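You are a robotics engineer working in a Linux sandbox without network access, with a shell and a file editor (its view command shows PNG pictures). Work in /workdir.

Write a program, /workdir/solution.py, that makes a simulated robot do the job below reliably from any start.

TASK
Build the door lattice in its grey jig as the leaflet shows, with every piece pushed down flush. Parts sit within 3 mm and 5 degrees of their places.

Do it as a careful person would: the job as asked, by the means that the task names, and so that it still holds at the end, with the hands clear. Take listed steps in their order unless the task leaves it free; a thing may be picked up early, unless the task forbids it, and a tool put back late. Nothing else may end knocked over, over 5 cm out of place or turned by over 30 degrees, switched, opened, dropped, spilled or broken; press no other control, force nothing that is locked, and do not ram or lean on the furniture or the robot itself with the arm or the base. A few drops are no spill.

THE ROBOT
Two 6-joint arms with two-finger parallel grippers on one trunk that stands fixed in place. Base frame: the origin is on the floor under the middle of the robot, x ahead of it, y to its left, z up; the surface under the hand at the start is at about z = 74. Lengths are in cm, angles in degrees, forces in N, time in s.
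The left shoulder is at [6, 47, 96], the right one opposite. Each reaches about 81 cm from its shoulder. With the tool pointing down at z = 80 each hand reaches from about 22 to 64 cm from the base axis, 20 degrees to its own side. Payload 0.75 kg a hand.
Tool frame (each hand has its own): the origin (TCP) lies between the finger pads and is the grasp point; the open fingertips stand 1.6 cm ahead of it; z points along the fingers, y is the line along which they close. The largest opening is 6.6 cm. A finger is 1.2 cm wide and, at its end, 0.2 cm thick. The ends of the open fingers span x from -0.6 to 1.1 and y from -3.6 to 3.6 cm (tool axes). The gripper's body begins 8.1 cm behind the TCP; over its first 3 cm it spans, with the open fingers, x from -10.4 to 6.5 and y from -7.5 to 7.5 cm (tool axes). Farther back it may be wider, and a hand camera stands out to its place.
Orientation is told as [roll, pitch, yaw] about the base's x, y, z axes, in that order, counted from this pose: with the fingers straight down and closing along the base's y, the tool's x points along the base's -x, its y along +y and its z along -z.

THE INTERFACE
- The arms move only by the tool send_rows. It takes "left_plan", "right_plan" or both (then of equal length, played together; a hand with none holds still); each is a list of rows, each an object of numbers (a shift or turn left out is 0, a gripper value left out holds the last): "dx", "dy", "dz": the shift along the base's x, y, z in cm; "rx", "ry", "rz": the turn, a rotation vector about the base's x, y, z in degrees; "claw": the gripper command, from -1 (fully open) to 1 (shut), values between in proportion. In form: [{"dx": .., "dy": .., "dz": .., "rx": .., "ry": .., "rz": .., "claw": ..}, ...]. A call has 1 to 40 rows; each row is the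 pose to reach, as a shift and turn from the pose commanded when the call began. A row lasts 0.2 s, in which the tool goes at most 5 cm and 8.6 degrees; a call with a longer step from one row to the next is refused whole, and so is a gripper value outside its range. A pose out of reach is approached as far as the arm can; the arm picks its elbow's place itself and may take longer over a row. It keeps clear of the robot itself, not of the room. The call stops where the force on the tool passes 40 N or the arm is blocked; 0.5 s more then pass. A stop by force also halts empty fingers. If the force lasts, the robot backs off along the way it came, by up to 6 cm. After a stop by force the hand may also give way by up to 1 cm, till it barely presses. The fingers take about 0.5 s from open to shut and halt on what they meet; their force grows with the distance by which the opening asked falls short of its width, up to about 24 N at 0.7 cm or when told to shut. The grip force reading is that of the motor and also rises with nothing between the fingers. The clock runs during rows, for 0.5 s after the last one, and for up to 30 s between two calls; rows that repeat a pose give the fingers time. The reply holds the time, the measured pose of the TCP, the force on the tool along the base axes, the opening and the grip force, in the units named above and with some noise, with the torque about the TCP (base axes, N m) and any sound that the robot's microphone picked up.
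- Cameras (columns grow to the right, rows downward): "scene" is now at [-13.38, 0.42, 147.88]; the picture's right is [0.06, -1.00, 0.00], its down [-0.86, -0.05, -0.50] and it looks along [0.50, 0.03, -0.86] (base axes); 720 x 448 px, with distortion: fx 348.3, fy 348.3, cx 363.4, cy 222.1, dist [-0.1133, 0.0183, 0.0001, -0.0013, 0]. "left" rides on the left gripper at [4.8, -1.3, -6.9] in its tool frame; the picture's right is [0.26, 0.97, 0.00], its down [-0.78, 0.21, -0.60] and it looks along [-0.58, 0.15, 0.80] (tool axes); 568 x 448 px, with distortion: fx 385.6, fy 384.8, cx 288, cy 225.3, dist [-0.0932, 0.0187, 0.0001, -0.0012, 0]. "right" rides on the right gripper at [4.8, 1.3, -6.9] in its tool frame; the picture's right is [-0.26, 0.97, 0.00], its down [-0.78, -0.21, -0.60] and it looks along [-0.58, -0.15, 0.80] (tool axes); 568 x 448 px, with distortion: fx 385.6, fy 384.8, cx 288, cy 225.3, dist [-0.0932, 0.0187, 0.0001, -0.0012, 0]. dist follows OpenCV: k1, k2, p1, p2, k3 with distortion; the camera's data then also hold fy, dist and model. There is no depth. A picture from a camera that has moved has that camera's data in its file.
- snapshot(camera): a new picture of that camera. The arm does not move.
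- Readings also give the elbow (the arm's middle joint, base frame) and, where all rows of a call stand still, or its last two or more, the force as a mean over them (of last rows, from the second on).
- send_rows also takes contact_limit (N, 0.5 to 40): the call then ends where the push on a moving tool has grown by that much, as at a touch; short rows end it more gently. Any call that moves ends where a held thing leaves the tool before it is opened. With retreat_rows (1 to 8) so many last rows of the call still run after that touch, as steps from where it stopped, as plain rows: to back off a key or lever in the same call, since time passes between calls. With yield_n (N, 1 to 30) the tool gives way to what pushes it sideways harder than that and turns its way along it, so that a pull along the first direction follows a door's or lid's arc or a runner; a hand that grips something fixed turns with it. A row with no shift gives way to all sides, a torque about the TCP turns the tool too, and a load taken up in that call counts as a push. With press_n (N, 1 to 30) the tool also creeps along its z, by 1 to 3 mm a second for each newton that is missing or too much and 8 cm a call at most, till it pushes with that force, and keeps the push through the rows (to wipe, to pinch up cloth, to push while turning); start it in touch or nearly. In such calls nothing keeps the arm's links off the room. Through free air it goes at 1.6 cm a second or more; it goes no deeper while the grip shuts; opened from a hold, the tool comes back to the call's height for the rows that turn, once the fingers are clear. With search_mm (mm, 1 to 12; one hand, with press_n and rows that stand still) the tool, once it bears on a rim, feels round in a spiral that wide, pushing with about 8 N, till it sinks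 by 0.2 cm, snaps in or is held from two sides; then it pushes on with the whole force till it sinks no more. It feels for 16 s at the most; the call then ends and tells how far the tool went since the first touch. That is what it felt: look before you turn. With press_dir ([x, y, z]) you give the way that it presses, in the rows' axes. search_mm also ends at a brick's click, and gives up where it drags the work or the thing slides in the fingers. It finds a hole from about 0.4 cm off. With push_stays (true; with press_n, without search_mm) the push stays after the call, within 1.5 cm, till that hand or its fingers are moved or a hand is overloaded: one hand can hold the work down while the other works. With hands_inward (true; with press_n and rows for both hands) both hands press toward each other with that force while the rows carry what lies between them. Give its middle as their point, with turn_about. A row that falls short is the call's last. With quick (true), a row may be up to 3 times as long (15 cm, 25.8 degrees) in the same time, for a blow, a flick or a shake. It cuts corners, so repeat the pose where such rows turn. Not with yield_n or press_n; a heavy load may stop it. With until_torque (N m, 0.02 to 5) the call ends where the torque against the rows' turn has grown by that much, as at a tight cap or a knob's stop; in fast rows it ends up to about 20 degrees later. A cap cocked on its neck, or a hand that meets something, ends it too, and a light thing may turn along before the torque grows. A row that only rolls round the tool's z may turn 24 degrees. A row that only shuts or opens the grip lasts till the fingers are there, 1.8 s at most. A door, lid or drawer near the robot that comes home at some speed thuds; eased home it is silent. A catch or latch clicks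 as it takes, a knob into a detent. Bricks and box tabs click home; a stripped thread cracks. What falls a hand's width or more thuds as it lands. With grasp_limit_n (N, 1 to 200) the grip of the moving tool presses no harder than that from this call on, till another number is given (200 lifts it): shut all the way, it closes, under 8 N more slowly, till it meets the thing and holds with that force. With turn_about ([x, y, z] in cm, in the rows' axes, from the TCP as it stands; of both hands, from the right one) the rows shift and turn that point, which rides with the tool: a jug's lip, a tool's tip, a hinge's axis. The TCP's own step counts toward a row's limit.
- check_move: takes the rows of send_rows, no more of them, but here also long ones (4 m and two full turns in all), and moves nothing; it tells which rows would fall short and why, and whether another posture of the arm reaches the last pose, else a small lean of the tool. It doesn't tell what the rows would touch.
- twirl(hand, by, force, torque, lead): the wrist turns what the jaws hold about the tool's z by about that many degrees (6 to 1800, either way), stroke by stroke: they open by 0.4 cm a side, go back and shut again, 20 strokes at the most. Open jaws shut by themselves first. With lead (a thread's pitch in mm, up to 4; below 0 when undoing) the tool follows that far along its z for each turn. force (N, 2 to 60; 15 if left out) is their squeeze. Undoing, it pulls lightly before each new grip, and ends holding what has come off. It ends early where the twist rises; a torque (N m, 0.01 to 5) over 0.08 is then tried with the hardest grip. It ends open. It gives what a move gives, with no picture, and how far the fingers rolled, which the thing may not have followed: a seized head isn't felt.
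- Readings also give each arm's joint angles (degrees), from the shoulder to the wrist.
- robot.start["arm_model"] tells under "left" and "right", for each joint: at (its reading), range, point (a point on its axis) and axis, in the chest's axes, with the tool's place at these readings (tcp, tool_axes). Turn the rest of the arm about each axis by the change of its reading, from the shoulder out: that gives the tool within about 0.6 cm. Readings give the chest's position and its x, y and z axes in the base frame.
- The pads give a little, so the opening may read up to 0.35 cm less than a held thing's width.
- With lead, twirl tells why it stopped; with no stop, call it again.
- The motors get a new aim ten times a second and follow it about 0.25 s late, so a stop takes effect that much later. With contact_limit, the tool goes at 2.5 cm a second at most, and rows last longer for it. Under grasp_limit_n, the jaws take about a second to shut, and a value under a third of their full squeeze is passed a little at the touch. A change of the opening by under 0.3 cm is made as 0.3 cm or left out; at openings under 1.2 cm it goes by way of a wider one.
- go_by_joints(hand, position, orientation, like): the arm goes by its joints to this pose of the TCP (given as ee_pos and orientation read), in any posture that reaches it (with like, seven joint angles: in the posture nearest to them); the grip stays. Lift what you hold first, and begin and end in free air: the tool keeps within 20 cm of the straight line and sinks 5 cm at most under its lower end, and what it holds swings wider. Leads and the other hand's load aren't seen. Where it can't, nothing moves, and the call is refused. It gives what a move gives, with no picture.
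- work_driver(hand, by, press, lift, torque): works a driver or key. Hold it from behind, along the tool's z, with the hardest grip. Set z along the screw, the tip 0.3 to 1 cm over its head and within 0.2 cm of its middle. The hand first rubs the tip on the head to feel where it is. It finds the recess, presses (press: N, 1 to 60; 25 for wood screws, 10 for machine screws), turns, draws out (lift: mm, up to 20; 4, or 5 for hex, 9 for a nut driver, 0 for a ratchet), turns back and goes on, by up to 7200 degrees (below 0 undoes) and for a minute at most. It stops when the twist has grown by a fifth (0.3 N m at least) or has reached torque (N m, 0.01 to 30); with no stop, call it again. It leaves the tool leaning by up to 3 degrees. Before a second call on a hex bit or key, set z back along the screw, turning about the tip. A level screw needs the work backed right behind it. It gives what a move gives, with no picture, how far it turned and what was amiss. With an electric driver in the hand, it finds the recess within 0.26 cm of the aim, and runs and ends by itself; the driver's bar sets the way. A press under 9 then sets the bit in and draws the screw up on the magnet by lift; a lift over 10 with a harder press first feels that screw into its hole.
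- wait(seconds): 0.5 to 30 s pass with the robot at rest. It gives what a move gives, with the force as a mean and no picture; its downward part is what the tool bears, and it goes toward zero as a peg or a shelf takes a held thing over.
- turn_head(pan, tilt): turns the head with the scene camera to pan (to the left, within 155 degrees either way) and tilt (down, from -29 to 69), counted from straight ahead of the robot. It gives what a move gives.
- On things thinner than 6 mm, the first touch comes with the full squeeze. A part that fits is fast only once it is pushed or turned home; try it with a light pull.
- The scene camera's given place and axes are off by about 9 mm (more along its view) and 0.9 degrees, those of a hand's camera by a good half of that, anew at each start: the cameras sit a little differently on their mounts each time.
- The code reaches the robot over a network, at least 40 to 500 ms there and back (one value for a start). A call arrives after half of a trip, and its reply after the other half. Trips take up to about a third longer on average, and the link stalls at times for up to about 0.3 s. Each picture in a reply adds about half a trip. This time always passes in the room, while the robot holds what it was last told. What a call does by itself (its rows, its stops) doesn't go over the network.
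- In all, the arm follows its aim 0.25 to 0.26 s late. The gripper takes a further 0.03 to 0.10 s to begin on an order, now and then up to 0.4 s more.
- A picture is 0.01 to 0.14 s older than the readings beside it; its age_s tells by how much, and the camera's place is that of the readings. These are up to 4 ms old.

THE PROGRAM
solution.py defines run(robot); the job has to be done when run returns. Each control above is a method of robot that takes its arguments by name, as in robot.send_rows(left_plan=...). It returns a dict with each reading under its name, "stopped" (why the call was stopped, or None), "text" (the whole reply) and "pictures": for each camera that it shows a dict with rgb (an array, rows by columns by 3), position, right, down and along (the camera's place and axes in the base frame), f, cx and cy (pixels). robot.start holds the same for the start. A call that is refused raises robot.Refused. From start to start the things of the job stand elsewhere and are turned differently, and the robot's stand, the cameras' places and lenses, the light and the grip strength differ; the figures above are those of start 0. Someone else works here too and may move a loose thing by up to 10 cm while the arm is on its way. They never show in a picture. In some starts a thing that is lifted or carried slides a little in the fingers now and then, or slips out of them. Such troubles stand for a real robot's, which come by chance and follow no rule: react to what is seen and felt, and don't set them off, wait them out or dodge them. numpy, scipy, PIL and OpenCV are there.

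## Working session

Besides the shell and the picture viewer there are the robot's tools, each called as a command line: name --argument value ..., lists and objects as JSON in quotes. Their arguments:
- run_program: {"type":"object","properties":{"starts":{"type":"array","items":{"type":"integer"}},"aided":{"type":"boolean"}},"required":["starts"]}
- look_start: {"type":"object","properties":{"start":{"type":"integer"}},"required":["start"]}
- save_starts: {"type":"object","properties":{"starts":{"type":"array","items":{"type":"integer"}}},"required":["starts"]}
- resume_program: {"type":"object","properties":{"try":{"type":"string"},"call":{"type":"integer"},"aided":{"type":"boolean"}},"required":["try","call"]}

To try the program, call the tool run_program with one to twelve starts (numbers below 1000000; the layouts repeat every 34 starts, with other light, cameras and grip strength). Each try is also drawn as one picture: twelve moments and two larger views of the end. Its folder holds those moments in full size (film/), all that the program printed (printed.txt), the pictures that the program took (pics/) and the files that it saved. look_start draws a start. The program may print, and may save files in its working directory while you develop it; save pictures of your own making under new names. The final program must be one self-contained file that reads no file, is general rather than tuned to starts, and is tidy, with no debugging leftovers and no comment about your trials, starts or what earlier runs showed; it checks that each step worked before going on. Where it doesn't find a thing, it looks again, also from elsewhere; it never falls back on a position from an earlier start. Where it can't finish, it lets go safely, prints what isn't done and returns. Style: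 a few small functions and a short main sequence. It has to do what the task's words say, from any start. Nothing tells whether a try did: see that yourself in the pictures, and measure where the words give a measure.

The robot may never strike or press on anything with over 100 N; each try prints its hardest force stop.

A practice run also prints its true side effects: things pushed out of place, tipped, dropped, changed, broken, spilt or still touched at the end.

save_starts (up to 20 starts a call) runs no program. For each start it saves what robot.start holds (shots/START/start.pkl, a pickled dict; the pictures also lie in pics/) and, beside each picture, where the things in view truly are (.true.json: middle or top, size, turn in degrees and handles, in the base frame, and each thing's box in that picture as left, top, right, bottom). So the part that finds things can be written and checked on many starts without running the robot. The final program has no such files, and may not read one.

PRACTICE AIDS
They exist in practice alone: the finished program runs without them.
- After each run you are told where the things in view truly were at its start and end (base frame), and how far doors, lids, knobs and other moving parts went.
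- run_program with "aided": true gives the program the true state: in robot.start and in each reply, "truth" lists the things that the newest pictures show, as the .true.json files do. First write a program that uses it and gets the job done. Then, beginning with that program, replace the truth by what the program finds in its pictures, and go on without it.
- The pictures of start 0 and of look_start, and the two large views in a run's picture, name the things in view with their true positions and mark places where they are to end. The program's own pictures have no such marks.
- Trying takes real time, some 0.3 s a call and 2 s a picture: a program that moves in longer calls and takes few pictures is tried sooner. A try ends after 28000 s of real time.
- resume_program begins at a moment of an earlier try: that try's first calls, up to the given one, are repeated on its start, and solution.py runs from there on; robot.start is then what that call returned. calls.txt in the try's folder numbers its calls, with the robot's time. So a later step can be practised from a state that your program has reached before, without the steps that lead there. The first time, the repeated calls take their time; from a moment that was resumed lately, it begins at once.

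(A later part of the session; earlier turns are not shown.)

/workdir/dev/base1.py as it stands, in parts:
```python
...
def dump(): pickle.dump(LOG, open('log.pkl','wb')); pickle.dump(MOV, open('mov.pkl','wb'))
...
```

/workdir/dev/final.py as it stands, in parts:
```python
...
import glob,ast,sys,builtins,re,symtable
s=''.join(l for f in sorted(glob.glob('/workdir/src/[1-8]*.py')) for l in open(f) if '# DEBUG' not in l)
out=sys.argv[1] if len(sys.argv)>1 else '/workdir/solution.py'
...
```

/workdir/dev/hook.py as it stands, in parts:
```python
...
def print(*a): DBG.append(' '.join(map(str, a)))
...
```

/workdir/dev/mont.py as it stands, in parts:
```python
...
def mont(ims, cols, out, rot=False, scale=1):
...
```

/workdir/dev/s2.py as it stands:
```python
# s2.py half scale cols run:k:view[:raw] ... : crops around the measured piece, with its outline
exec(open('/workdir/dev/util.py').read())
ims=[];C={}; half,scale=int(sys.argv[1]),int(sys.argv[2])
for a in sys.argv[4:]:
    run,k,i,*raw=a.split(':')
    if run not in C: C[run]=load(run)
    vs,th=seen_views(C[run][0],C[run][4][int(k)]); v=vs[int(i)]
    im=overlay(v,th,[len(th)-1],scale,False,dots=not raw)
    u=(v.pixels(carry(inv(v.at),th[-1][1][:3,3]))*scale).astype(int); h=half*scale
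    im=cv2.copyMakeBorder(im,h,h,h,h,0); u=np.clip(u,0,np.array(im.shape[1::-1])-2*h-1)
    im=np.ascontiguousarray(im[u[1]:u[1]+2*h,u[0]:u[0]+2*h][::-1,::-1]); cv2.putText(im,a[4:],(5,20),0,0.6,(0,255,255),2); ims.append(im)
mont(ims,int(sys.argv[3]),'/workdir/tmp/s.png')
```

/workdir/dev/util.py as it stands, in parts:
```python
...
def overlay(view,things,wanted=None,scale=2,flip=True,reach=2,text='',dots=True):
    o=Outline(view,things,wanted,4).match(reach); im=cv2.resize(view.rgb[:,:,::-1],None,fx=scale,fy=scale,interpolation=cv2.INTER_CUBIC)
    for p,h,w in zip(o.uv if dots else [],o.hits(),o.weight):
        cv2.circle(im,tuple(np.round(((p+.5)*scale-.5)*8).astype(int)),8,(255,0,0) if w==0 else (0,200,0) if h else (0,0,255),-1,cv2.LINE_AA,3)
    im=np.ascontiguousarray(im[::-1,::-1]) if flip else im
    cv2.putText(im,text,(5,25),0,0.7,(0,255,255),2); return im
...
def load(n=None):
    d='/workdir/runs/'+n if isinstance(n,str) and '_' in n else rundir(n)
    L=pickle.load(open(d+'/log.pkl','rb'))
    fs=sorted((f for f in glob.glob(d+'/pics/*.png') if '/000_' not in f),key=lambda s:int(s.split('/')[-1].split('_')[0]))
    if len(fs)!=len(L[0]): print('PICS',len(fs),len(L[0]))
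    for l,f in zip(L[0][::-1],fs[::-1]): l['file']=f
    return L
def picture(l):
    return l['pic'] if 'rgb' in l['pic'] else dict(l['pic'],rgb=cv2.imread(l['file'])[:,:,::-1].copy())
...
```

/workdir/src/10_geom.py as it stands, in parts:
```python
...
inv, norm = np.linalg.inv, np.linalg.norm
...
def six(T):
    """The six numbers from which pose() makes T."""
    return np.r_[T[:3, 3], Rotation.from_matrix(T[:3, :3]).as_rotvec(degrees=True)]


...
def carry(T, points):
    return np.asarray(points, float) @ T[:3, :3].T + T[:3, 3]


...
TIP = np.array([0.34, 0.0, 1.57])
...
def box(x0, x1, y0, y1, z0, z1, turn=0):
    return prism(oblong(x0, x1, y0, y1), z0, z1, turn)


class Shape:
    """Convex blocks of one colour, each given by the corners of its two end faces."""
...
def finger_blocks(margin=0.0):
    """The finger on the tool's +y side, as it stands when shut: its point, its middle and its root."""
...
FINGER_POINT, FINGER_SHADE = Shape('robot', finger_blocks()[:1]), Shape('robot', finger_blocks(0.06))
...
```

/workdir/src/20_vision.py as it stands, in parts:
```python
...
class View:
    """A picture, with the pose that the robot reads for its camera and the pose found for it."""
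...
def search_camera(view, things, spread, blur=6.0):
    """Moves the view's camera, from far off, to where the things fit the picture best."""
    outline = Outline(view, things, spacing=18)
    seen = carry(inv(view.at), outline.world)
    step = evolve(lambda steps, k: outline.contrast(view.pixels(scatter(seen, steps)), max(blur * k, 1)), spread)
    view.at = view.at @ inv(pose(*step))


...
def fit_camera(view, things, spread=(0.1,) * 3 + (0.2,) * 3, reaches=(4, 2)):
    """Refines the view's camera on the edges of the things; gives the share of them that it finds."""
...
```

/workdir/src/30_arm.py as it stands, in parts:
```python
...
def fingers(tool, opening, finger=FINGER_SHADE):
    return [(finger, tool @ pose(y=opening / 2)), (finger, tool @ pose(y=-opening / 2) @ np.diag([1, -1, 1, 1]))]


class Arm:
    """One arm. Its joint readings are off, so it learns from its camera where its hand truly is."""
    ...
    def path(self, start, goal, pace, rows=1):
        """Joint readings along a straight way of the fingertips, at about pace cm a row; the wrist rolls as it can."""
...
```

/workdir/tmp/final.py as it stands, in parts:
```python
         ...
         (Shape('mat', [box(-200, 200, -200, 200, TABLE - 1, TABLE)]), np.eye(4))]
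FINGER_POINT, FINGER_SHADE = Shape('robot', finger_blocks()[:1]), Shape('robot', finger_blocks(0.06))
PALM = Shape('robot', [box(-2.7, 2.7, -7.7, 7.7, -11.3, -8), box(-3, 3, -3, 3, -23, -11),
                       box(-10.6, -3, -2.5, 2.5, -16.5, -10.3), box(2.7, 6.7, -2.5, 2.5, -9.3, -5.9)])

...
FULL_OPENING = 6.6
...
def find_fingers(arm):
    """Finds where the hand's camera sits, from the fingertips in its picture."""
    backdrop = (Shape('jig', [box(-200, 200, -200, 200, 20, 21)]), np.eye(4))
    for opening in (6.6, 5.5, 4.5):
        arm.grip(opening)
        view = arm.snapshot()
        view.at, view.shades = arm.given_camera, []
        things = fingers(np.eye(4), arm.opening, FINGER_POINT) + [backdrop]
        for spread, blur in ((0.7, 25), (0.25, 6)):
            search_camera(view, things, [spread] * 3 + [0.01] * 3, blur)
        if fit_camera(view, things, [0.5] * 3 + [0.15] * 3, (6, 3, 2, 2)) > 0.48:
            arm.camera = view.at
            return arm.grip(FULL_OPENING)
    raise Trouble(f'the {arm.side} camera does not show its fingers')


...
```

run_program --starts '[78,79,80,81,82,83,84,85,86,87]'

```text
start 78: the program ran to its end; ended at 193 s after 137 calls; force stops 0; side effects: none; picture: runs/043_start78/film.png
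truly, at the start (base frame, cm): 
truly, at the end (base frame, cm): 
survey 0.94 0.63 0.61 0.84 0.91 0.95 0.93 0.93 0.93 0.92 0.64 0.59 0.93 0.94 0.91 0.83 0.98 0.92 0.94
confirm 0.99 0.97 0.92 0.95 0.91
rings (-4.1,-37.3) c4 0.99 n14 (5.5,-38.4) c4 1.0 n20 (20.3,-36.3) c11 1.0 n20 (-16.1,-37.4) c2 0.99 n20

start 79: the program ran to its end; ended at 195 s after 155 calls; force stops 0; side effects: none; picture: runs/043_start79/film.png
truly, at the start (base frame, cm): 
truly, at the end (base frame, cm): 
survey 0.99 0.59 0.92 0.98 1.0 1.0 0.99 0.99 0.92 0.96 0.69 0.96 0.95 0.98 0.92 0.99 0.96 0.95 0.92
confirm 0.99 0.99 0.94 0.93 0.93
rings (-6.0,-35.7) c5 0.98 n20 (4.4,-38.8) c4 0.99 n20 (20.1,-31.4) c6 0.99 n20 (-20.2,-36.4) c2 1.0 n32

start 80: the program ran to its end; ended at 207 s after 149 calls; force stops 0; side effects: none; picture: runs/043_start80/film.png
truly, at the start (base frame, cm): 
truly, at the end (base frame, cm): 
survey 0.95 0.58 0.97 0.95 0.99 0.98 0.99 0.98 0.94 0.88 0.6 0.95 0.97 0.97 0.93 0.99 0.98 0.95 0.93
confirm 0.99 0.98 0.95 0.95 0.94
rings (-13.0,-38.1) c5 0.99 n20 (-1.9,-39.8) c4 0.99 n14 (14.1,-34.1) c2 0.99 n20 (-24.0,-27.9) c2 0.18 n32

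start 81: the program ran to its end; ended at 198 s after 137 calls; force stops 0; side effects: none; picture: runs/043_start81/film.png
truly, at the start (base frame, cm): 
truly, at the end (base frame, cm): 
survey 0.95 0.67 0.78 0.84 0.78 0.93 0.86 0.96 0.83 0.88 0.59 0.85 0.87 0.79 0.9 0.93 0.96 0.9 0.88
confirm 0.98 0.97 0.89 0.92 0.94
rings (-4.8,-35.5) c5 1.0 n14 (5.0,-38.4) c4 0.92 n20 (16.3,-34.4) c2 0.99 n20 (-23.2,-22.0) c2 0.94 n20

start 82: the program ran to its end; ended at 192 s after 137 calls; force stops 0; side effects: none; picture: runs/043_start82/film.png
truly, at the start (base frame, cm): 
truly, at the end (base frame, cm): 
survey 0.96 0.6 0.96 0.94 0.92 0.96 0.85 0.96 0.9 0.88 0.67 0.96 0.9 0.98 0.91 0.84 0.98 0.91 0.91
confirm 0.97 0.97 0.78 0.94 0.92
rings (-17.1,-35.0) c4 1.0 n20 (-6.0,-35.5) c4 0.97 n20 (3.6,-38.0) c1 1.0 n14 (18.2,-37.1) c7 0.92 n20

start 83: the program ran to its end; ended at 208 s after 149 calls; force stops 0; side effects: none; picture: runs/043_start83/film.png
truly, at the start (base frame, cm): 
truly, at the end (base frame, cm): 
survey 0.92 0.55 0.9 0.9 0.88 0.91 0.91 0.91 0.83 0.82 0.58 0.93 0.88 0.87 0.89 0.82 0.96 0.76 0.9
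confirm 0.98 0.95 0.7! 0.91 0.93
rings (-7.9,-36.6) c5 0.98 n20 (2.9,-37.4) c4 0.93 n14 (20.5,-37.7) c10 0.96 n20 (-21.2,-34.9) c2 0.99 n32

start 84: the program ran to its end; ended at 178 s after 137 calls; force stops 0; side effects: none; picture: runs/043_start84/film.png
truly, at the start (base frame, cm): 
truly, at the end (base frame, cm): 
survey 0.97 0.67 0.75 0.95 0.97 0.97 0.97 0.95 0.91 0.87 0.59 0.78 0.97 0.98 0.92 0.99 0.98 0.95 0.9
confirm 0.96 0.96 0.85 0.94 0.94
rings (-4.8,-36.5) c4 0.96 n14 (5.4,-35.8) c4 0.95 n20 (16.0,-31.0) c3 0.99 n20 (-18.8,-28.6) c2 0.94 n20

start 85: the program ran to its end; ended at 223 s after 138 calls; force stops 0; side effects: none; picture: runs/043_start85/film.png
truly, at the start (base frame, cm): 
truly, at the end (base frame, cm): 
survey 0.96 0.59 0.88 0.93 0.99 0.97 0.81 0.95 0.89 0.86 0.59 0.79 0.96 0.98 0.94 0.91 0.99 0.93 0.93
confirm 0.97 0.98 0.92 0.94 0.94
rings (-14.3,-36.8) c5 0.99 n20 (-3.2,-37.7) c4 0.98 n15 (5.8,-35.2) c1 0.99 n20 (15.3,-38.5) c3 1.0 n20

start 86: the program ran to its end; ended at 219 s after 137 calls; force stops 0; side effects: none; picture: runs/043_start86/film.png
truly, at the start (base frame, cm): 
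truly, at the end (base frame, cm): 
survey 0.98 0.57 0.83 0.94 0.99 0.99 0.86 0.98 0.89 0.85 0.57 0.89 0.96 0.93 0.97 0.9 0.97 0.95 0.91
confirm 0.98 0.97 0.93 0.94 0.93
rings (-3.1,-36.9) c5 1.0 n14 (5.8,-35.2) c4 0.98 n20 (21.7,-36.4) c12 0.97 n20 (-15.0,-37.3) c1 0.95 n20

start 87: the program ran to its end; ended at 242 s after 149 calls; force stops 0; side effects: none; picture: runs/043_start87/film.png
truly, at the start (base frame, cm): 
truly, at the end (base frame, cm): 
survey 0.98 0.59 0.79 0.94 0.93 0.99 0.91 0.99 0.94 0.93 0.6 0.84 0.95 0.93 0.9 0.85 0.96 0.95 0.88
confirm 0.99 0.98 0.95 0.94 0.95
rings (-3.0,-36.2) c5 1.0 n14 (5.8,-35.2) c4 0.98 n20 (17.4,-39.1) c3 1.0 n20 (-18.3,-36.7) c2 0.98 n32
```

```bash
cd /workdir && cat > dev/t5.py <<'EOF'
# finger fits
exec(open('/workdir/dev/util.py').read())
ims=[]
backdrop = (Shape('jig', [box(-200, 200, -200, 200, 20, 21)]), np.eye(4))
for a in sys.argv[1:]:
    run,side,k=a.split(':'); L=load(run); arm=Arm(type('R',(),{'start':L[3]}),side)
    l=[l for l in L[0] if l['cam']==side][int(k)]; op=[m for m in L[1] if m['n']<=l['n']][-1]['r'][side+'_grip_width']
    v=View(picture(l)); v.at=arm.given_camera; th=fingers(np.eye(4),op,FINGER_POINT)+[backdrop]
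    for spread, blur in ((0.7, 25), (0.25, 6)): search_camera(v, th, [spread] * 3 + [0.01] * 3, blur)
    s=fit_camera(v, th, [0.5] * 3 + [0.15] * 3, (6, 3, 2, 2)); print(a,op,round(s,2),six(inv(arm.given_camera)@v.at))
    ims.append(overlay(v,th,[0,1],2,text=f'{a} {s:.2f}')[200:])
mont(ims,2,'/workdir/tmp/s2.png')
EOF
python3 dev/t5.py 042_start75:left:0 042_start77:left:0 042_start77:left:1 042_start77:right:0; grep -n "measure" runs/043_start80/dbg.txt | tail -3 | cut -c1-150;  grep -A1 "measure" runs/043_start80/dbg.txt | grep '#' | tail -1; python3 dev/s2.py 200 2 3 043_start83:2:0 043_start80:-2:1 043_start80:-1:0
```

```text
042_start75:left:0 6.6 0.48 [-0.28 -0.07 -0.76 -0.36  0.15 -0.37]
042_start77:left:0 6.6 0.45 [ 0.36  0.27 -0.3  -0.32 -0.04  0.11]
042_start77:left:1 5.5 0.56 [ 0.21  0.12  0.08 -0.27  0.23 -0.22]
042_start77:right:0 6.6 0.52 [ 0.43 -0.16 -0.26 -0.5  -0.06  0.03]
79:    measure ring 4 0.07 [-0.55 -0.37 -0.08 16.09 15.93 -7.25] [ -0.55 -35.37  -0.98  16.09  15.93  -7.25]
93:    measure ring 4 0.98 [-0.2  -0.12 -0.08 -0.42 -0.37 -5.26] [-24.01 -27.87  -1.25  -0.06   0.11  12.48]
97:    measure ring 4 0.18 [-0.27  0.75 -0.   -0.08 -0.06  1.26] [-24.44 -27.2   -1.26  -0.13   0.05  13.75]
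      # 16 call 146
```

View /workdir/tmp/s2.png

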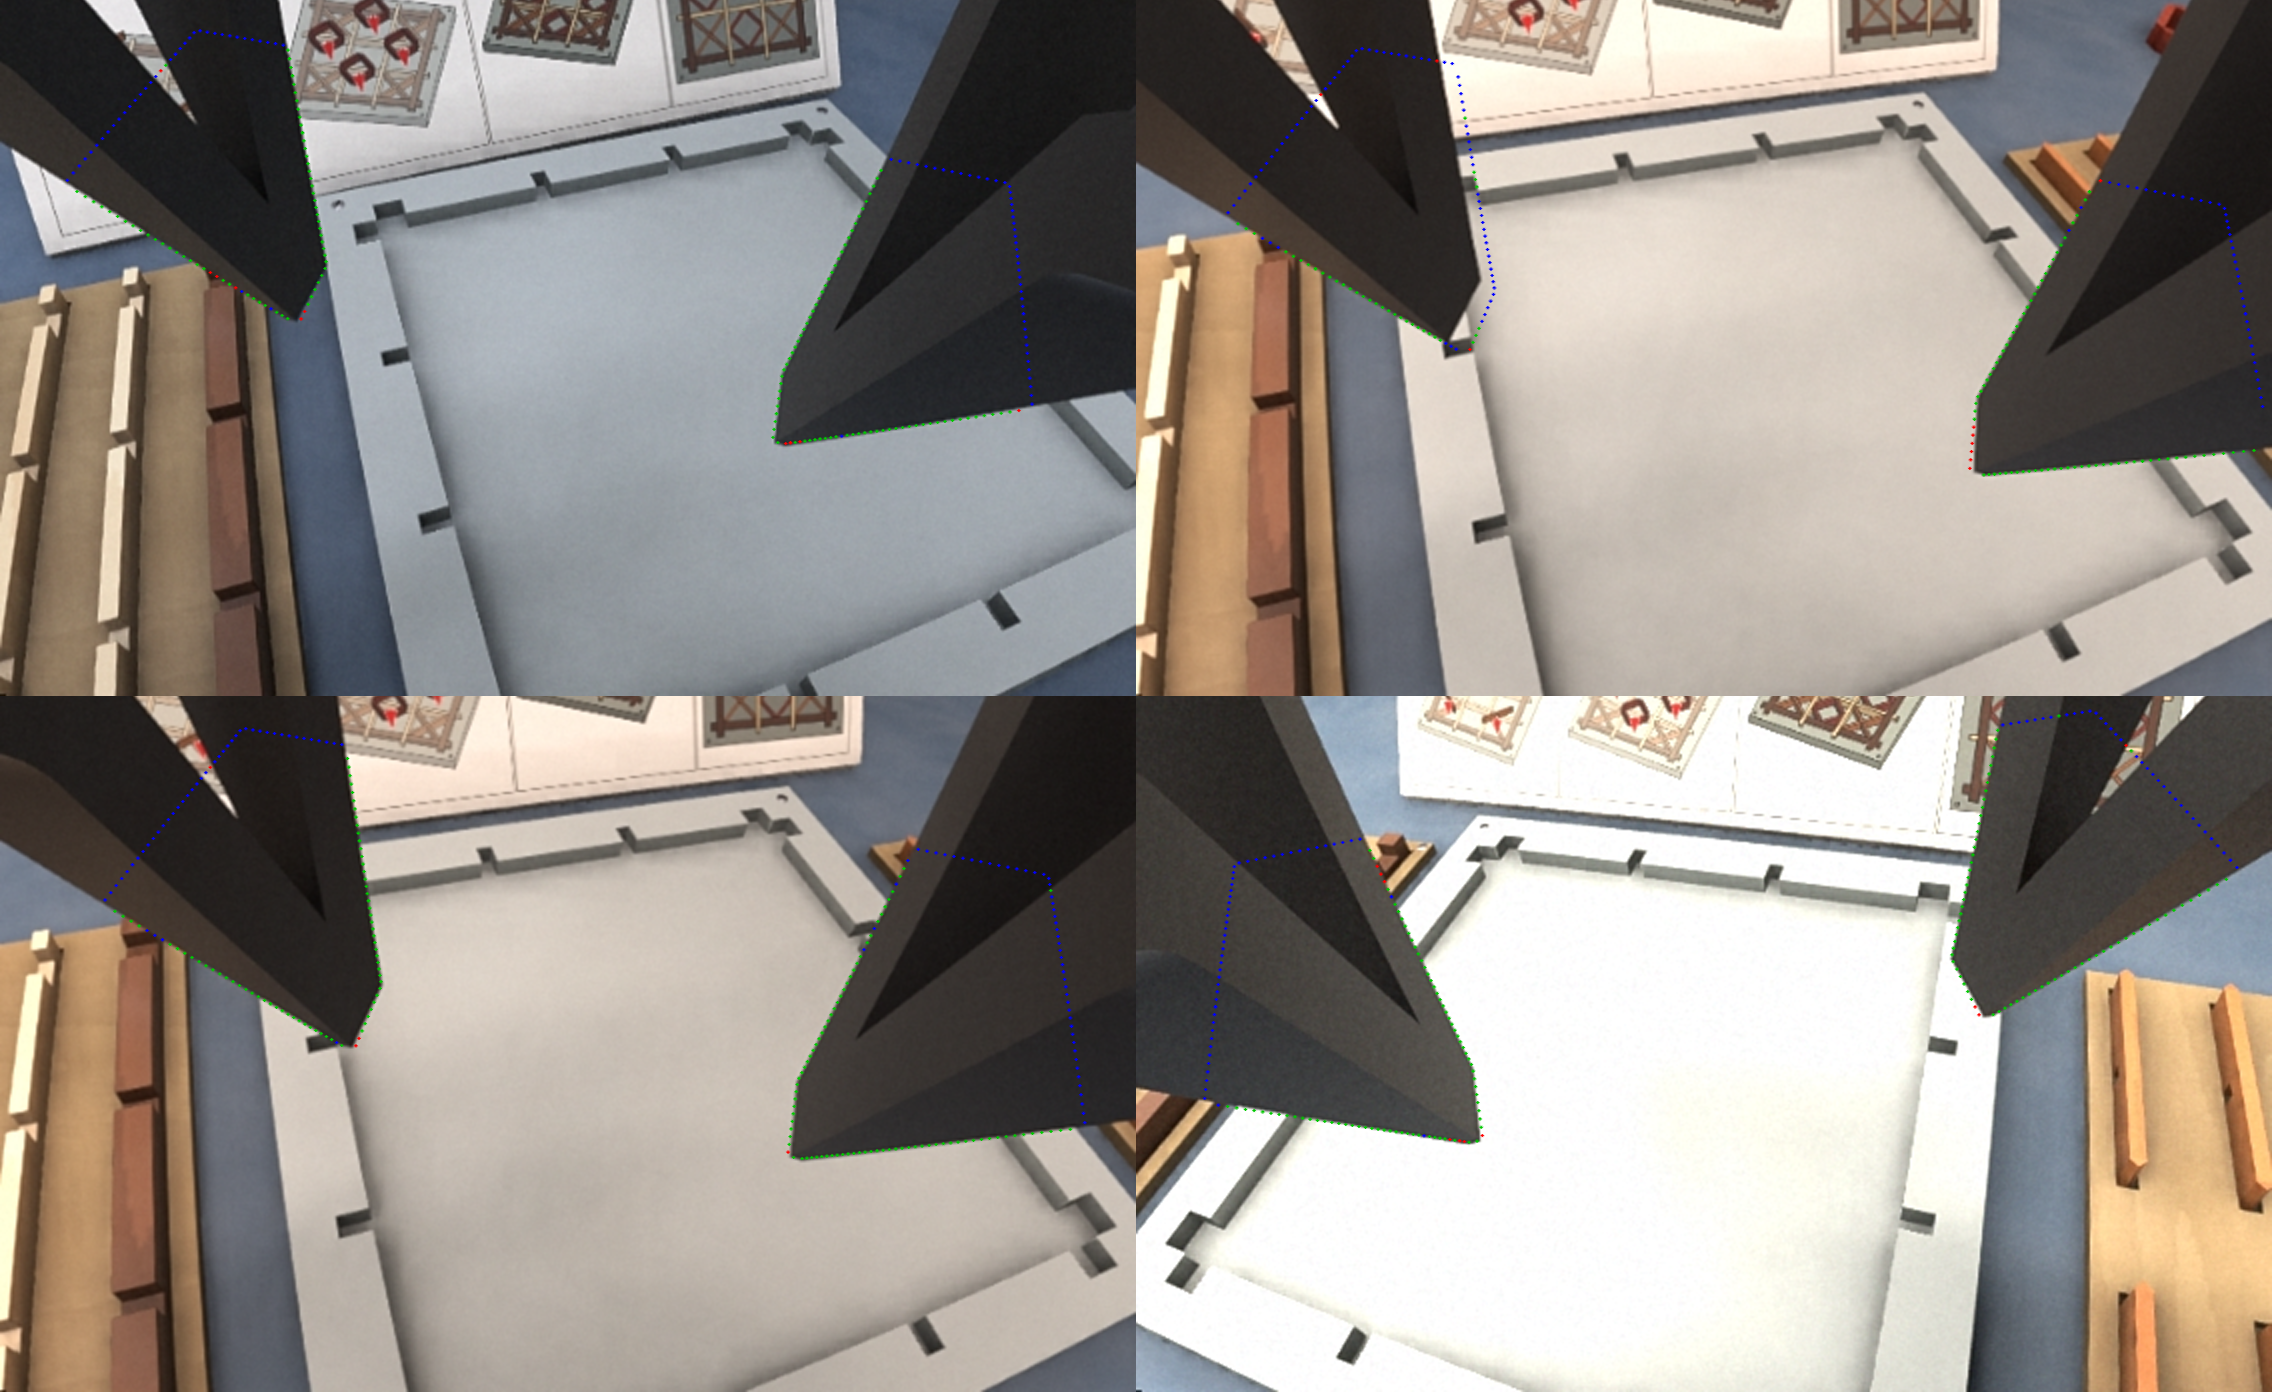

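View /workdir/tmp/s.png

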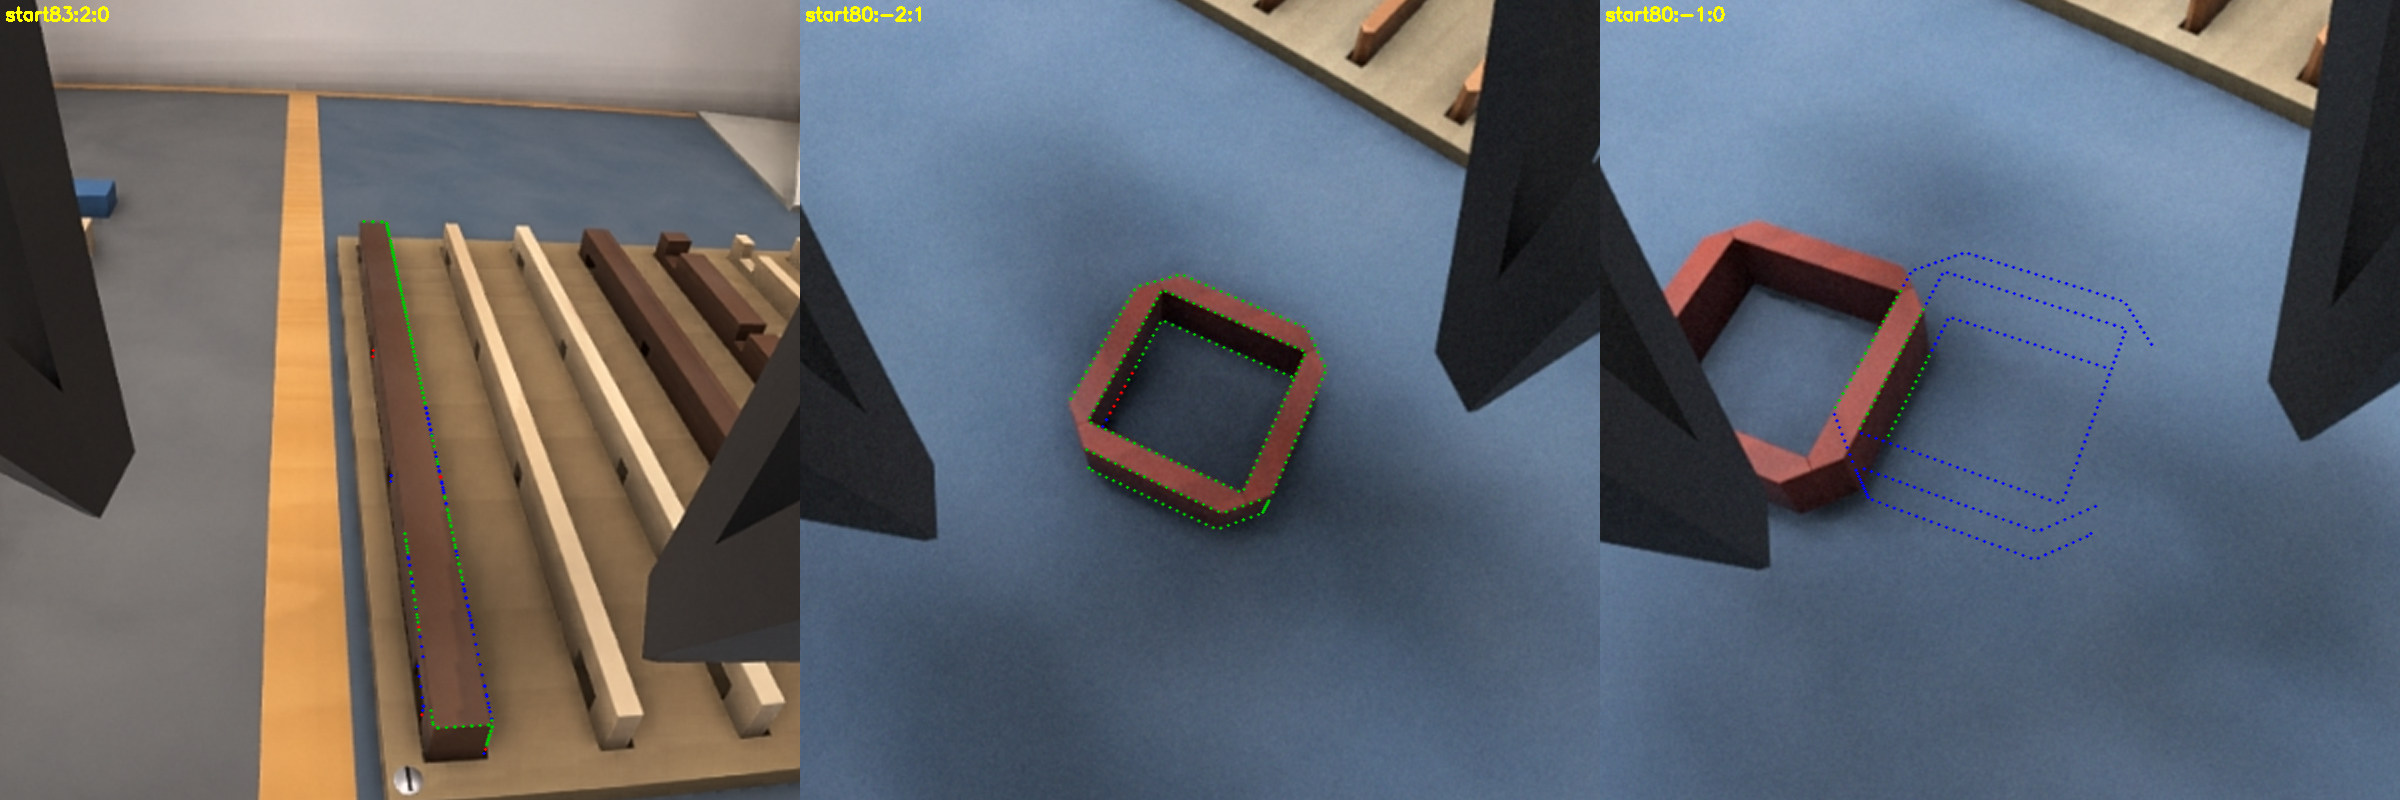

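```bash
cd /workdir && cat > dev/t6.py <<'EOF'
# finger fits, old and new, on all logged pictures
exec(open('/workdir/dev/util.py').read())
import os
backdrop = (Shape('jig', [box(-200, 200, -200, 200, 20, 21)]), np.eye(4))
ROOT=Shape('robot', finger_blocks(0.06)[1:])
cache='/workdir/tmp/fingers.pkl'
if not os.path.exists(cache):
    C=[]
    for d in sorted(glob.glob('/workdir/runs/04[0-3]_*')):
        run=d.split('/')[-1]; L=load(run)
        for side in ('left','right'):
            arm=Arm(type('R',(),{'start':L[3]}),side); l=[l for l in L[0] if l['cam']==side][0]
            C.append((run,side,picture(l),[m for m in L[1] if m['n']<=l['n']][-1]['r'][side+'_grip_width'],arm.given_camera))
    pickle.dump(C,open(cache,'wb'))
for run,side,pic,op,given in pickle.load(open(cache,'rb')):
    out=[]
    for shade,searches,reaches in ((0,((0.7, 25), (0.25, 6)),(6,3,2,2)),(1,((0.7, 25), (0.25, 6)),(6,3,2,2)),(1,((0.7, 25), (0.25, 6)),(16,10,6,3,2,2))):
        v=View(pic); v.at=given; th=fingers(np.eye(4),op,FINGER_POINT)+[backdrop]
        if shade: v.shades=fingers(np.eye(4),op,ROOT)
        for spread, blur in searches: search_camera(v, th, [spread] * 3 + [0.01] * 3, blur)
        s=fit_camera(v, th, [0.5] * 3 + [0.15] * 3, reaches); out.append((s,v.at))
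    tip=lambda at: carry(inv(at),TIP)
    print(run,side[0],*[f'{s:.2f}' for s,_ in out],*[f'{norm(tip(at)-tip(out[-1][1])):.2f}' for _,at in out[:-1]], six(inv(given)@out[-1][1]))
EOF
time python3 dev/t6.py
```

```text
040_start1 l 0.65 0.84 0.85 0.00 0.00 [ 0.36 -0.08  1.54 -0.26  0.38 -0.37]
040_start1 r 0.60 0.92 0.92 0.01 0.00 [ 0.68 -0.12 -0.18 -0.29 -0.13  0.07]
040_start11 l 0.69 0.90 0.90 0.00 0.00 [-0.23  0.56  1.4  -0.19  0.19  0.36]
040_start11 r 0.65 0.88 0.89 0.00 0.00 [-0.26 -0.16  0.61 -0.03 -0.06 -0.22]
040_start13 l 0.62 0.95 0.94 0.01 0.00 [ 0.12  0.03 -0.59 -0.12  0.09  0.03]
040_start13 r 0.63 0.91 0.91 0.01 0.00 [-0.25  0.59 -0.21 -0.25  0.05  0.14]
040_start14 l 0.67 0.86 0.85 0.01 0.00 [-0.12  0.    0.98 -0.41  0.17  0.2 ]
040_start14 r 0.68 0.92 0.92 0.00 0.00 [-0.21 -0.    0.52  0.06 -0.02 -0.09]
040_start3 l 0.58 0.93 0.93 0.01 0.00 [-0.39  0.33 -0.43 -0.15  0.26  0.13]
040_start3 r 0.57 0.87 0.87 0.00 0.00 [ 0.14 -0.56 -0.86 -0.14 -0.05  0.1 ]
040_start5 l 0.61 0.90 0.93 0.01 0.00 [ 0.27  0.14 -0.01 -0.3   0.02  0.07]
040_start5 r 0.68 0.94 0.94 0.01 0.00 [-0.37  0.12 -0.17 -0.06 -0.1  -0.06]
041_start36 l 0.58 0.90 0.90 0.01 0.00 [ 0.2   0.16 -0.54 -0.33  0.08  0.34]
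041_start36 r 0.60 0.93 0.91 0.00 0.00 [-0.04 -0.01 -0.2   0.01 -0.14  0.38]
041_start38 l 0.61 0.91 0.90 0.00 0.00 [-0.13  0.17  0.4  -0.13  0.15  0.02]
041_start38 r 0.60 0.90 0.90 0.00 0.00 [ 0.14 -0.31 -0.13 -0.3  -0.02 -0.29]
041_start40 l 0.65 0.91 0.92 0.00 0.00 [ 0.23 -0.06  0.37 -0.24  0.07  0.21]
041_start40 r 0.57 0.89 0.87 0.00 0.00 [ 0.39 -0.2  -0.45 -0.15 -0.08  0.39]
041_start41 l 0.55 0.88 0.88 0.00 0.00 [ 0.4  -0.06 -0.7  -0.35  0.09  0.25]
041_start41 r 0.60 0.94 0.94 0.01 0.00 [ 0.18  0.28 -0.68 -0.12 -0.25 -0.15]
041_start50 l 0.64 0.88 0.88 0.00 0.00 [ 0.1  -0.22  0.56 -0.03  0.15 -0.39]
041_start50 r 0.69 0.93 0.93 0.00 0.00 [-0.25 -0.    0.34 -0.01 -0.12  0.26]
041_start51 l 0.60 0.92 0.91 0.01 0.00 [ 0.03 -0.12 -0.16 -0.03  0.21 -0.12]
041_start51 r 0.62 0.84 0.84 0.00 0.00 [-0.08 -0.22  0.66 -0.37 -0.15  0.25]
041_start52 l 0.66 0.88 0.88 0.00 0.00 [ 0.33  0.38  0.91 -0.37  0.07  0.26]
041_start52 r 0.56 0.89 0.88 0.01 0.00 [ 0.26 -0.    0.19 -0.4  -0.05 -0.2 ]
041_start53 l 0.57 0.88 0.88 0.00 0.00 [ 0.24 -0.23 -1.01 -0.19  0.09  0.3 ]
041_start53 r 0.63 0.85 0.86 0.00 0.00 [-0.3  -0.17  0.2  -0.34  0.02  0.11]
042_start68 l 0.60 0.94 0.94 0.00 0.00 [-0.26 -0.03 -0.46 -0.1   0.03  0.33]
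042_start68 r 0.69 0.92 0.93 0.00 0.00 [ 0.02  0.    0.85 -0.17  0.09 -0.07]
042_start69 l 0.59 0.90 0.90 0.01 0.00 [-0.02  0.16  0.1  -0.19 -0.07  0.01]
042_start69 r 0.64 0.90 0.90 0.00 0.00 [ 0.15 -0.02  0.48 -0.01 -0.01 -0.34]
042_start70 l 0.68 0.86 0.87 0.00 0.00 [ 0.06 -0.05  1.49 -0.14  0.22 -0.16]
042_start70 r 0.56 0.86 0.86 0.01 0.00 [ 0.12  0.18 -1.45 -0.2  -0.11  0.21]
042_start71 l 0.61 0.95 0.95 0.00 0.00 [ 0.55 -0.43 -0.58 -0.28  0.13 -0.08]
042_start71 r 0.65 0.91 0.91 0.00 0.00 [-0.2   0.35  0.16 -0.07 -0.24  0.15]
042_start72 l 0.57 0.86 0.86 0.00 0.00 [-0.42  0.37  0.41  0.06  0.14  0.18]
042_start72 r 0.59 0.91 0.91 0.00 0.00 [ 0.09  0.02 -0.3  -0.11 -0.06 -0.03]
042_start73 l 0.58 0.77 0.78 0.01 0.00 [ 0.34  0.29  0.21 -0.16  0.31 -0.56]
042_start73 r 0.64 0.92 0.92 0.00 0.00 [-0.38 -0.27 -0.32 -0.26 -0.12 -0.26]
042_start74 l 0.65 0.86 0.86 0.00 0.00 [ 0.02 -0.19  0.86 -0.33  0.23  0.13]
042_start74 r 0.64 0.86 0.86 0.01 0.00 [-0.57  0.08  0.19 -0.29 -0.11 -0.01]
042_start75 l 0.48 0.81 0.80 0.01 0.00 [-0.28 -0.04 -0.77 -0.22  0.15 -0.36]
042_start75 r 0.57 0.86 0.86 0.01 0.00 [-0.14  0.95 -1.07 -0.21 -0.02  0.11]
042_start76 l 0.55 0.83 0.83 0.00 0.00 [ 0.26 -0.34 -0.24 -0.39  0.03 -0.03]
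042_start76 r 0.63 0.92 0.91 0.00 0.00 [-0.42 -0.33 -0.38 -0.19 -0.11 -0.09]
042_start77 l 0.45 0.84 0.82 0.42 0.00 [ 0.21  0.16  0.07 -0.09  0.21 -0.22]
042_start77 r 0.52 0.85 0.85 0.01 0.00 [ 0.43 -0.13 -0.26 -0.38 -0.05  0.02]
043_start78 l 0.63 0.97 0.98 0.00 0.00 [ 0.06 -0.22 -1.03 -0.13  0.03  0.1 ]
043_start78 r 0.64 0.90 0.90 0.01 0.00 [-0.09  0.29  0.65 -0.32 -0.02 -0.25]
043_start79 l 0.59 0.84 0.84 0.00 0.00 [-0.5   0.67  1.1  -0.18  0.37 -0.85]
043_start79 r 0.69 0.90 0.91 0.01 0.00 [-0.41  0.4   0.21 -0.05 -0.14  0.52]
043_start80 l 0.58 0.90 0.89 0.01 0.00 [ 0.07  0.19 -0.35 -0.12  0.23  0.2 ]
043_start80 r 0.60 0.87 0.87 0.00 0.00 [-0.11 -0.42  0.15 -0.38  0.15  0.2 ]
043_start81 l 0.67 0.92 0.92 0.00 0.00 [ 0.61 -0.51  0.29 -0.3   0.22 -0.48]
043_start81 r 0.59 0.90 0.90 0.00 0.00 [ 0.35 -0.26 -0.53 -0.15  0.01  0.03]
043_start82 l 0.60 0.94 0.93 0.00 0.00 [ 0.38  0.03 -0.56  0.01  0.22 -0.1 ]
043_start82 r 0.67 0.93 0.93 0.00 0.00 [-0.29 -0.02  0.02 -0.15 -0.06 -0.33]
043_start83 l 0.55 0.86 0.86 0.01 0.00 [-0.23  0.7   0.45 -0.04  0.18 -0.01]
043_start83 r 0.58 0.89 0.88 0.00 0.00 [ 0.56  0.    0.11 -0.09 -0.02 -0.07]
043_start84 l 0.67 0.87 0.86 0.00 0.00 [ 0.26  0.46  1.09 -0.06  0.29 -0.37]
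043_start84 r 0.59 0.91 0.92 0.01 0.00 [ 0.18  0.17 -1.22 -0.25 -0.07 -0.16]
043_start85 l 0.59 0.83 0.85 0.01 0.00 [-0.07  0.33  0.41 -0.25  0.33 -0.1 ]
043_start85 r 0.59 0.90 0.88 0.01 0.00 [ 0.25 -0.02 -1.3  -0.25 -0.03  0.28]
043_start86 l 0.57 0.85 0.85 0.01 0.00 [-0.27  0.2   0.56 -0.25  0.04  0.32]
043_start86 r 0.57 0.90 0.91 0.00 0.00 [ 0.05 -0.31 -1.27 -0.3  -0.08 -0.11]
043_start87 l 0.59 0.92 0.92 0.01 0.00 [-0.19 -0.44 -0.72 -0.2   0.13 -0.12]
043_start87 r 0.60 0.94 0.94 0.00 0.00 [-0.05  0.43 -0.38  0.12 -0.12  0.09]
real	0m38.316s
user	0m37.420s
sys	0m0.586s
```

```bash
cd /workdir && python3 - <<'EOF'
import glob
F={f:open(f).read() for f in glob.glob('src/[1-8]*.py')}
def rep(old,new):
    hit=[f for f in F if old in F[f]]
    assert len(hit)==1 and F[hit[0]].count(old)==1,(old,hit)
    F[hit[0]]=F[hit[0]].replace(old,new)
rep("""FINGER_POINT, FINGER_SHADE = Shape('robot', finger_blocks()[:1]), Shape('robot', finger_blocks(0.06))
""","""FINGER_POINT, FINGER_SHADE = Shape('robot', finger_blocks()[:1]), Shape('robot', finger_blocks(0.06))
FINGER_ROOT = Shape('robot', FINGER_SHADE.blocks[1:])
""")
rep("view.at, view.shades = arm.given_camera, []","view.at, view.shades = arm.given_camera, fingers(np.eye(4), arm.opening, FINGER_ROOT)")
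rep("(6, 3, 2, 2)) > 0.48:","(16, 10, 6, 3, 2, 2)) > 0.74:")
rep("for opening in (6.6, 5.5, 4.5):","for opening in (FULL_OPENING, 5.5, 4.5, 6.0):")
for f,s in F.items(): open(f,'w').write(s)
EOF
python3 dev/final.py && cp solution.py tmp/final_a.py && grep -n "print\|open(\|DEBUG\|start " solution.py; sed -n '/^def find_fingers/,/^SURVEY/p' solution.py; python3 -c "import solution"
```

```text
1592 lines; over 120: []
long functions [('cast', 24), ('carry_piece', 29), ('__init__', 25)]
355:    distance = np.maximum(norm(carry(local, start + run / 2), axis=1), 8)
628:        start = robot.start
734:        start, goal = start @ pose(*TIP, rz=-first), goal @ pose(*TIP, rz=-last)
761:        way, start = [], self.tool()
764:            start = tool
893:                tip = (start + end) / 2, way * ahead, 0.1
1568:            print(f'{piece.name}: {trouble}')
1589:        print(f'Stopped: {trouble}.')
1591:    print(f'Not flush in the jig: {", ".join(left)}.' if left else 'All pieces sit flush in the jig.')
def find_fingers(arm):
    """Finds where the hand's camera sits, from the fingertips in its picture."""
    backdrop = (Shape('jig', [box(-200, 200, -200, 200, 20, 21)]), np.eye(4))
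    for opening in (FULL_OPENING, 5.5, 4.5, 6.0):
        arm.grip(opening)
        view = arm.snapshot()
        view.at, view.shades = arm.given_camera, fingers(np.eye(4), arm.opening, FINGER_ROOT)
        things = fingers(np.eye(4), arm.opening, FINGER_POINT) + [backdrop]
        for spread, blur in ((0.7, 25), (0.25, 6)):
            search_camera(view, things, [spread] * 3 + [0.01] * 3, blur)
        if fit_camera(view, things, [0.5] * 3 + [0.15] * 3, (16, 10, 6, 3, 2, 2)) > 0.74:
            arm.camera = view.at
            return arm.grip(FULL_OPENING)
    raise Trouble(f'the {arm.side} camera does not show its fingers')


SURVEY = [((-8, 8, 14), -35, 10, 0), ((-8, 4, 9), -10, 15, -10), ((2, 6, 7), -40, 38, 0), ((-2, 10, 7), -90, 25, 15),
```

run_program --starts '[71,73,75,76,77,78,83,86]'

```text
start 71: the program ran to its end; ended at 2492 s after 1336 calls; force stops 0; side effects: none; picture: runs/044_start71/film.png
truly, at the start (base frame, cm): 
truly, at the end (base frame, cm): frame bar middle [66.5, -2.9, 76.0], turned -90.0 degrees; lattice strip middle [59.6, -3.0, 76.0], turned -90.0 degrees; lattice strip middle [53.0, -3.0, 76.0], turned -90.0 degrees; frame bar middle [46.1, -3.0, 76.0], turned -90.0 degrees; frame bar middle [56.3, 7.3, 76.1], turned 0.0 degrees; lattice strip middle [56.3, 0.4, 76.1], turned 0.0 degrees; lattice strip middle [56.3, -6.3, 76.1], turned -180.0 degrees; frame bar middle [56.3, -13.2, 76.1], turned -180.0 degrees; diagonal brace middle [62.9, 3.7, 76.0], turned 46.0 degrees; diagonal brace middle [62.9, 3.7, 76.0], turned 135.0 degrees; diagonal brace middle [62.9, -9.6, 76.0], turned -45.0 degrees; diagonal brace middle [62.9, -9.5, 76.0], turned 45.0 degrees; diagonal brace middle [49.7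, 3.7, 76.0], turned 135.0 degrees; diagonal brace middle [49.7, 3.7, 76.0], turned 46.0 degrees; diagonal brace middle [49.7, -9.6, 76.0], turned 45.0 degrees; diagonal brace middle [49.7, -9.6, 76.0], turned -45.0 degrees
All pieces sit flush in the jig.

start 73: the program ran to its end; ended at 3266 s after 1759 calls; force stops 1, the hardest at 40 N; side effects: none; picture: runs/044_start73/film.png
truly, at the start (base frame, cm): 
truly, at the end (base frame, cm): 
bar 4: the left arm was stopped
bar 5: the left arm was stopped
Stopped: bar 5 does not go in.
Not flush in the jig: bar 4, bar 5, bar 6, bar 7, bar 8, strip 1, strip 2, strip 3, strip 4, strip 5, strip 6, strip 7, strip 8, ring 1, ring 2, ring 3, ring 4.

start 75: the program ran to its end; ended at 3517 s after 1724 calls; force stops 0; side effects: none; picture: runs/044_start75/film.png
truly, at the start (base frame, cm): 
truly, at the end (base frame, cm): 
Stopped: bar 5 does not go in.
Not flush in the jig: bar 5, bar 6, bar 7, bar 8, strip 1, strip 2, strip 3, strip 4, strip 5, strip 6, strip 7, strip 8, ring 1, ring 2, ring 3, ring 4.

start 76: the program ran to its end; ended at 2980 s after 1743 calls; force stops 0; side effects: none; picture: runs/044_start76/film.png
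truly, at the start (base frame, cm): 
truly, at the end (base frame, cm): frame bar middle [66.5, -3.0, 76.0], turned -90.0 degrees; lattice strip middle [59.6, -3.0, 76.0], turned -90.0 degrees; lattice strip middle [53.0, -3.0, 76.0], turned -90.0 degrees; frame bar middle [46.1, -3.0, 76.0], turned -90.0 degrees; frame bar middle [56.3, 7.2, 76.0], turned 0.0 degrees; lattice strip middle [56.3, 0.3, 76.0], turned 0.0 degrees; lattice strip middle [56.3, -6.3, 76.0], turned 180.0 degrees; frame bar middle [56.3, -13.2, 76.0], turned -180.0 degrees; diagonal brace middle [62.9, 3.6, 76.0], turned 45.0 degrees; diagonal brace middle [62.9, 3.6, 76.1], turned 135.0 degrees; diagonal brace middle [62.9, -9.6, 76.0], turned -45.0 degrees; diagonal brace middle [62.9, -9.6, 76.0], turned 45.0 degrees; diagonal brace middle [49.7, 3.6, 76.0], turned 135.0 degrees; diagonal brace middle [49.7, 3.6, 76.0], turned 45.0 degrees; diagonal brace middle [49.7, -9.6, 76.0], turned 45.0 degrees; diagonal brace middle [49.7, -9.6, 76.0], turned -45.0 degrees
bar 1: bar 1 is not in the fingers
bar 2: the right arm was stopped
All pieces sit flush in the jig.

start 77: the program ran to its end; ended at 1817 s after 853 calls; force stops 0; side effects: none; picture: runs/044_start77/film.png
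truly, at the start (base frame, cm): 
truly, at the end (base frame, cm): 
bar 1: the right arm was stopped
bar 5: bar 5 is not in the fingers
Stopped: bar 5 does not go in.
Not flush in the jig: bar 5, bar 6, bar 7, bar 8, strip 1, strip 2, strip 3, strip 4, strip 5, strip 6, strip 7, strip 8, ring 1, ring 2, ring 3, ring 4.

start 78: the program ran to its end; ended at 2633 s after 1460 calls; force stops 0; side effects: none; picture: runs/044_start78/film.png
truly, at the start (base frame, cm): 
truly, at the end (base frame, cm): frame bar middle [66.5, -3.0, 76.0], turned -90.0 degrees; lattice strip middle [59.6, -3.0, 76.0], turned -90.0 degrees; lattice strip middle [53.0, -3.0, 76.0], turned -90.0 degrees; frame bar middle [46.1, -3.0, 76.0], turned -90.0 degrees; frame bar middle [56.3, 7.2, 76.1], turned 0.0 degrees; lattice strip middle [56.3, 0.3, 76.0], turned 0.0 degrees; lattice strip middle [56.3, -6.3, 76.0], turned 180.0 degrees; frame bar middle [56.3, -13.2, 76.0], turned 180.0 degrees; diagonal brace middle [62.9, 3.6, 76.0], turned 45.0 degrees; diagonal brace middle [62.9, 3.6, 76.0], turned 135.0 degrees; diagonal brace middle [62.9, -9.6, 76.0], turned -45.0 degrees; diagonal brace middle [62.9, -9.6, 76.0], turned 45.0 degrees; diagonal brace middle [49.7, 3.6, 76.0], turned 135.0 degrees; diagonal brace middle [49.7, 3.6, 76.0], turned 45.0 degrees; diagonal brace middle [49.7, -9.6, 76.0], turned 44.0 degrees; diagonal brace middle [49.7, -9.6, 76.0], turned -45.0 degrees
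bar 8: bar 8 is not in the fingers
All pieces sit flush in the jig.

start 83: the program ran to its end; ended at 4701 s after 2549 calls; force stops 0; side effects: none; picture: runs/044_start83/film.png
truly, at the start (base frame, cm): 
truly, at the end (base frame, cm): frame bar middle [36.0, 19.8, 75.9], turned -13.0 degrees; lattice strip middle [34.4, 13.1, 76.1], turned -13.0 degrees; lattice strip middle [32.9, 6.7, 75.9], turned 167.0 degrees; frame bar middle [31.2, 0.0, 75.7], turned -13.0 degrees; frame bar middle [23.7, 12.2, 75.5], turned 76.0 degrees; lattice strip middle [30.4, 10.6, 75.8], turned 77.0 degrees; lattice strip middle [36.8, 9.1, 76.4], turned -103.0 degrees; frame bar middle [43.6, 7.5, 77.0], turned -103.0 degrees; diagonal brace middle [28.8, 17.8, 75.3], turned 121.0 degrees; diagonal brace middle [28.8, 17.8, 75.3], turned -148.0 degrees; diagonal brace middle [41.6, 14.8, 76.5], turned 32.0 degrees; diagonal brace middle [41.6, 14.8, 76.6], turned 121.0 degrees; diagonal brace middle [25.7, 5.0, 75.5], turned -149.0 degrees; diagonal brace middle [25.7, 5.0, 75.5], turned 121.0 degrees; diagonal brace middle [37.6, 2.0, 74.7], turned 150.0 degrees; diagonal brace middle [36.6, 1.2, 76.5], turned -130.0 degrees
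bar 8: the left arm was stopped
bar 8: bar 8 is not in the fingers
strip 8: strip 8 is not in the fingers
strip 8: strip 8 is nowhere to be seen
strip 8: strip 8 is nowhere to be seen
strip 8: strip 8 is nowhere to be seen
strip 8: strip 8 is nowhere to be seen
strip 8: strip 8 is not in the fingers
strip 8: strip 8 is nowhere to be seen
strip 8: strip 8 is nowhere to be seen
Stopped: strip 8 does not go in.
Not flush in the jig: strip 8, ring 1, ring 2, ring 3, ring 4.

start 86: the program ran to its end; ended at 2719 s after 1362 calls; force stops 0; side effects: none; picture: runs/044_start86/film.png
truly, at the start (base frame, cm): 
truly, at the end (base frame, cm): frame bar middle [66.5, -3.0, 76.0], turned -90.0 degrees; lattice strip middle [59.6, -3.0, 76.0], turned -90.0 degrees; lattice strip middle [53.0, -3.0, 76.0], turned -90.0 degrees; frame bar middle [46.1, -3.0, 76.0], turned -90.0 degrees; frame bar middle [56.3, 7.2, 76.0], turned 0.0 degrees; lattice strip middle [56.3, 0.3, 76.0], turned 0.0 degrees; lattice strip middle [56.3, -6.3, 76.1], turned 180.0 degrees; frame bar middle [56.3, -13.2, 76.0], turned 180.0 degrees; diagonal brace middle [62.9, 3.6, 76.0], turned 45.0 degrees; diagonal brace middle [62.9, 3.6, 76.0], turned 135.0 degrees; diagonal brace middle [62.9, -9.6, 76.0], turned -45.0 degrees; diagonal brace middle [62.9, -9.6, 76.0], turned 45.0 degrees; diagonal brace middle [49.7, 3.6, 76.0], turned 135.0 degrees; diagonal brace middle [49.7, 3.6, 76.0], turned 45.0 degrees; diagonal brace middle [49.7, -9.6, 76.0], turned 45.0 degrees; diagonal brace middle [49.7, -9.6, 76.0], turned -45.0 degrees
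bar 8: the left arm was stopped
bar 8: bar 8 is not in the fingers
All pieces sit flush in the jig.
```

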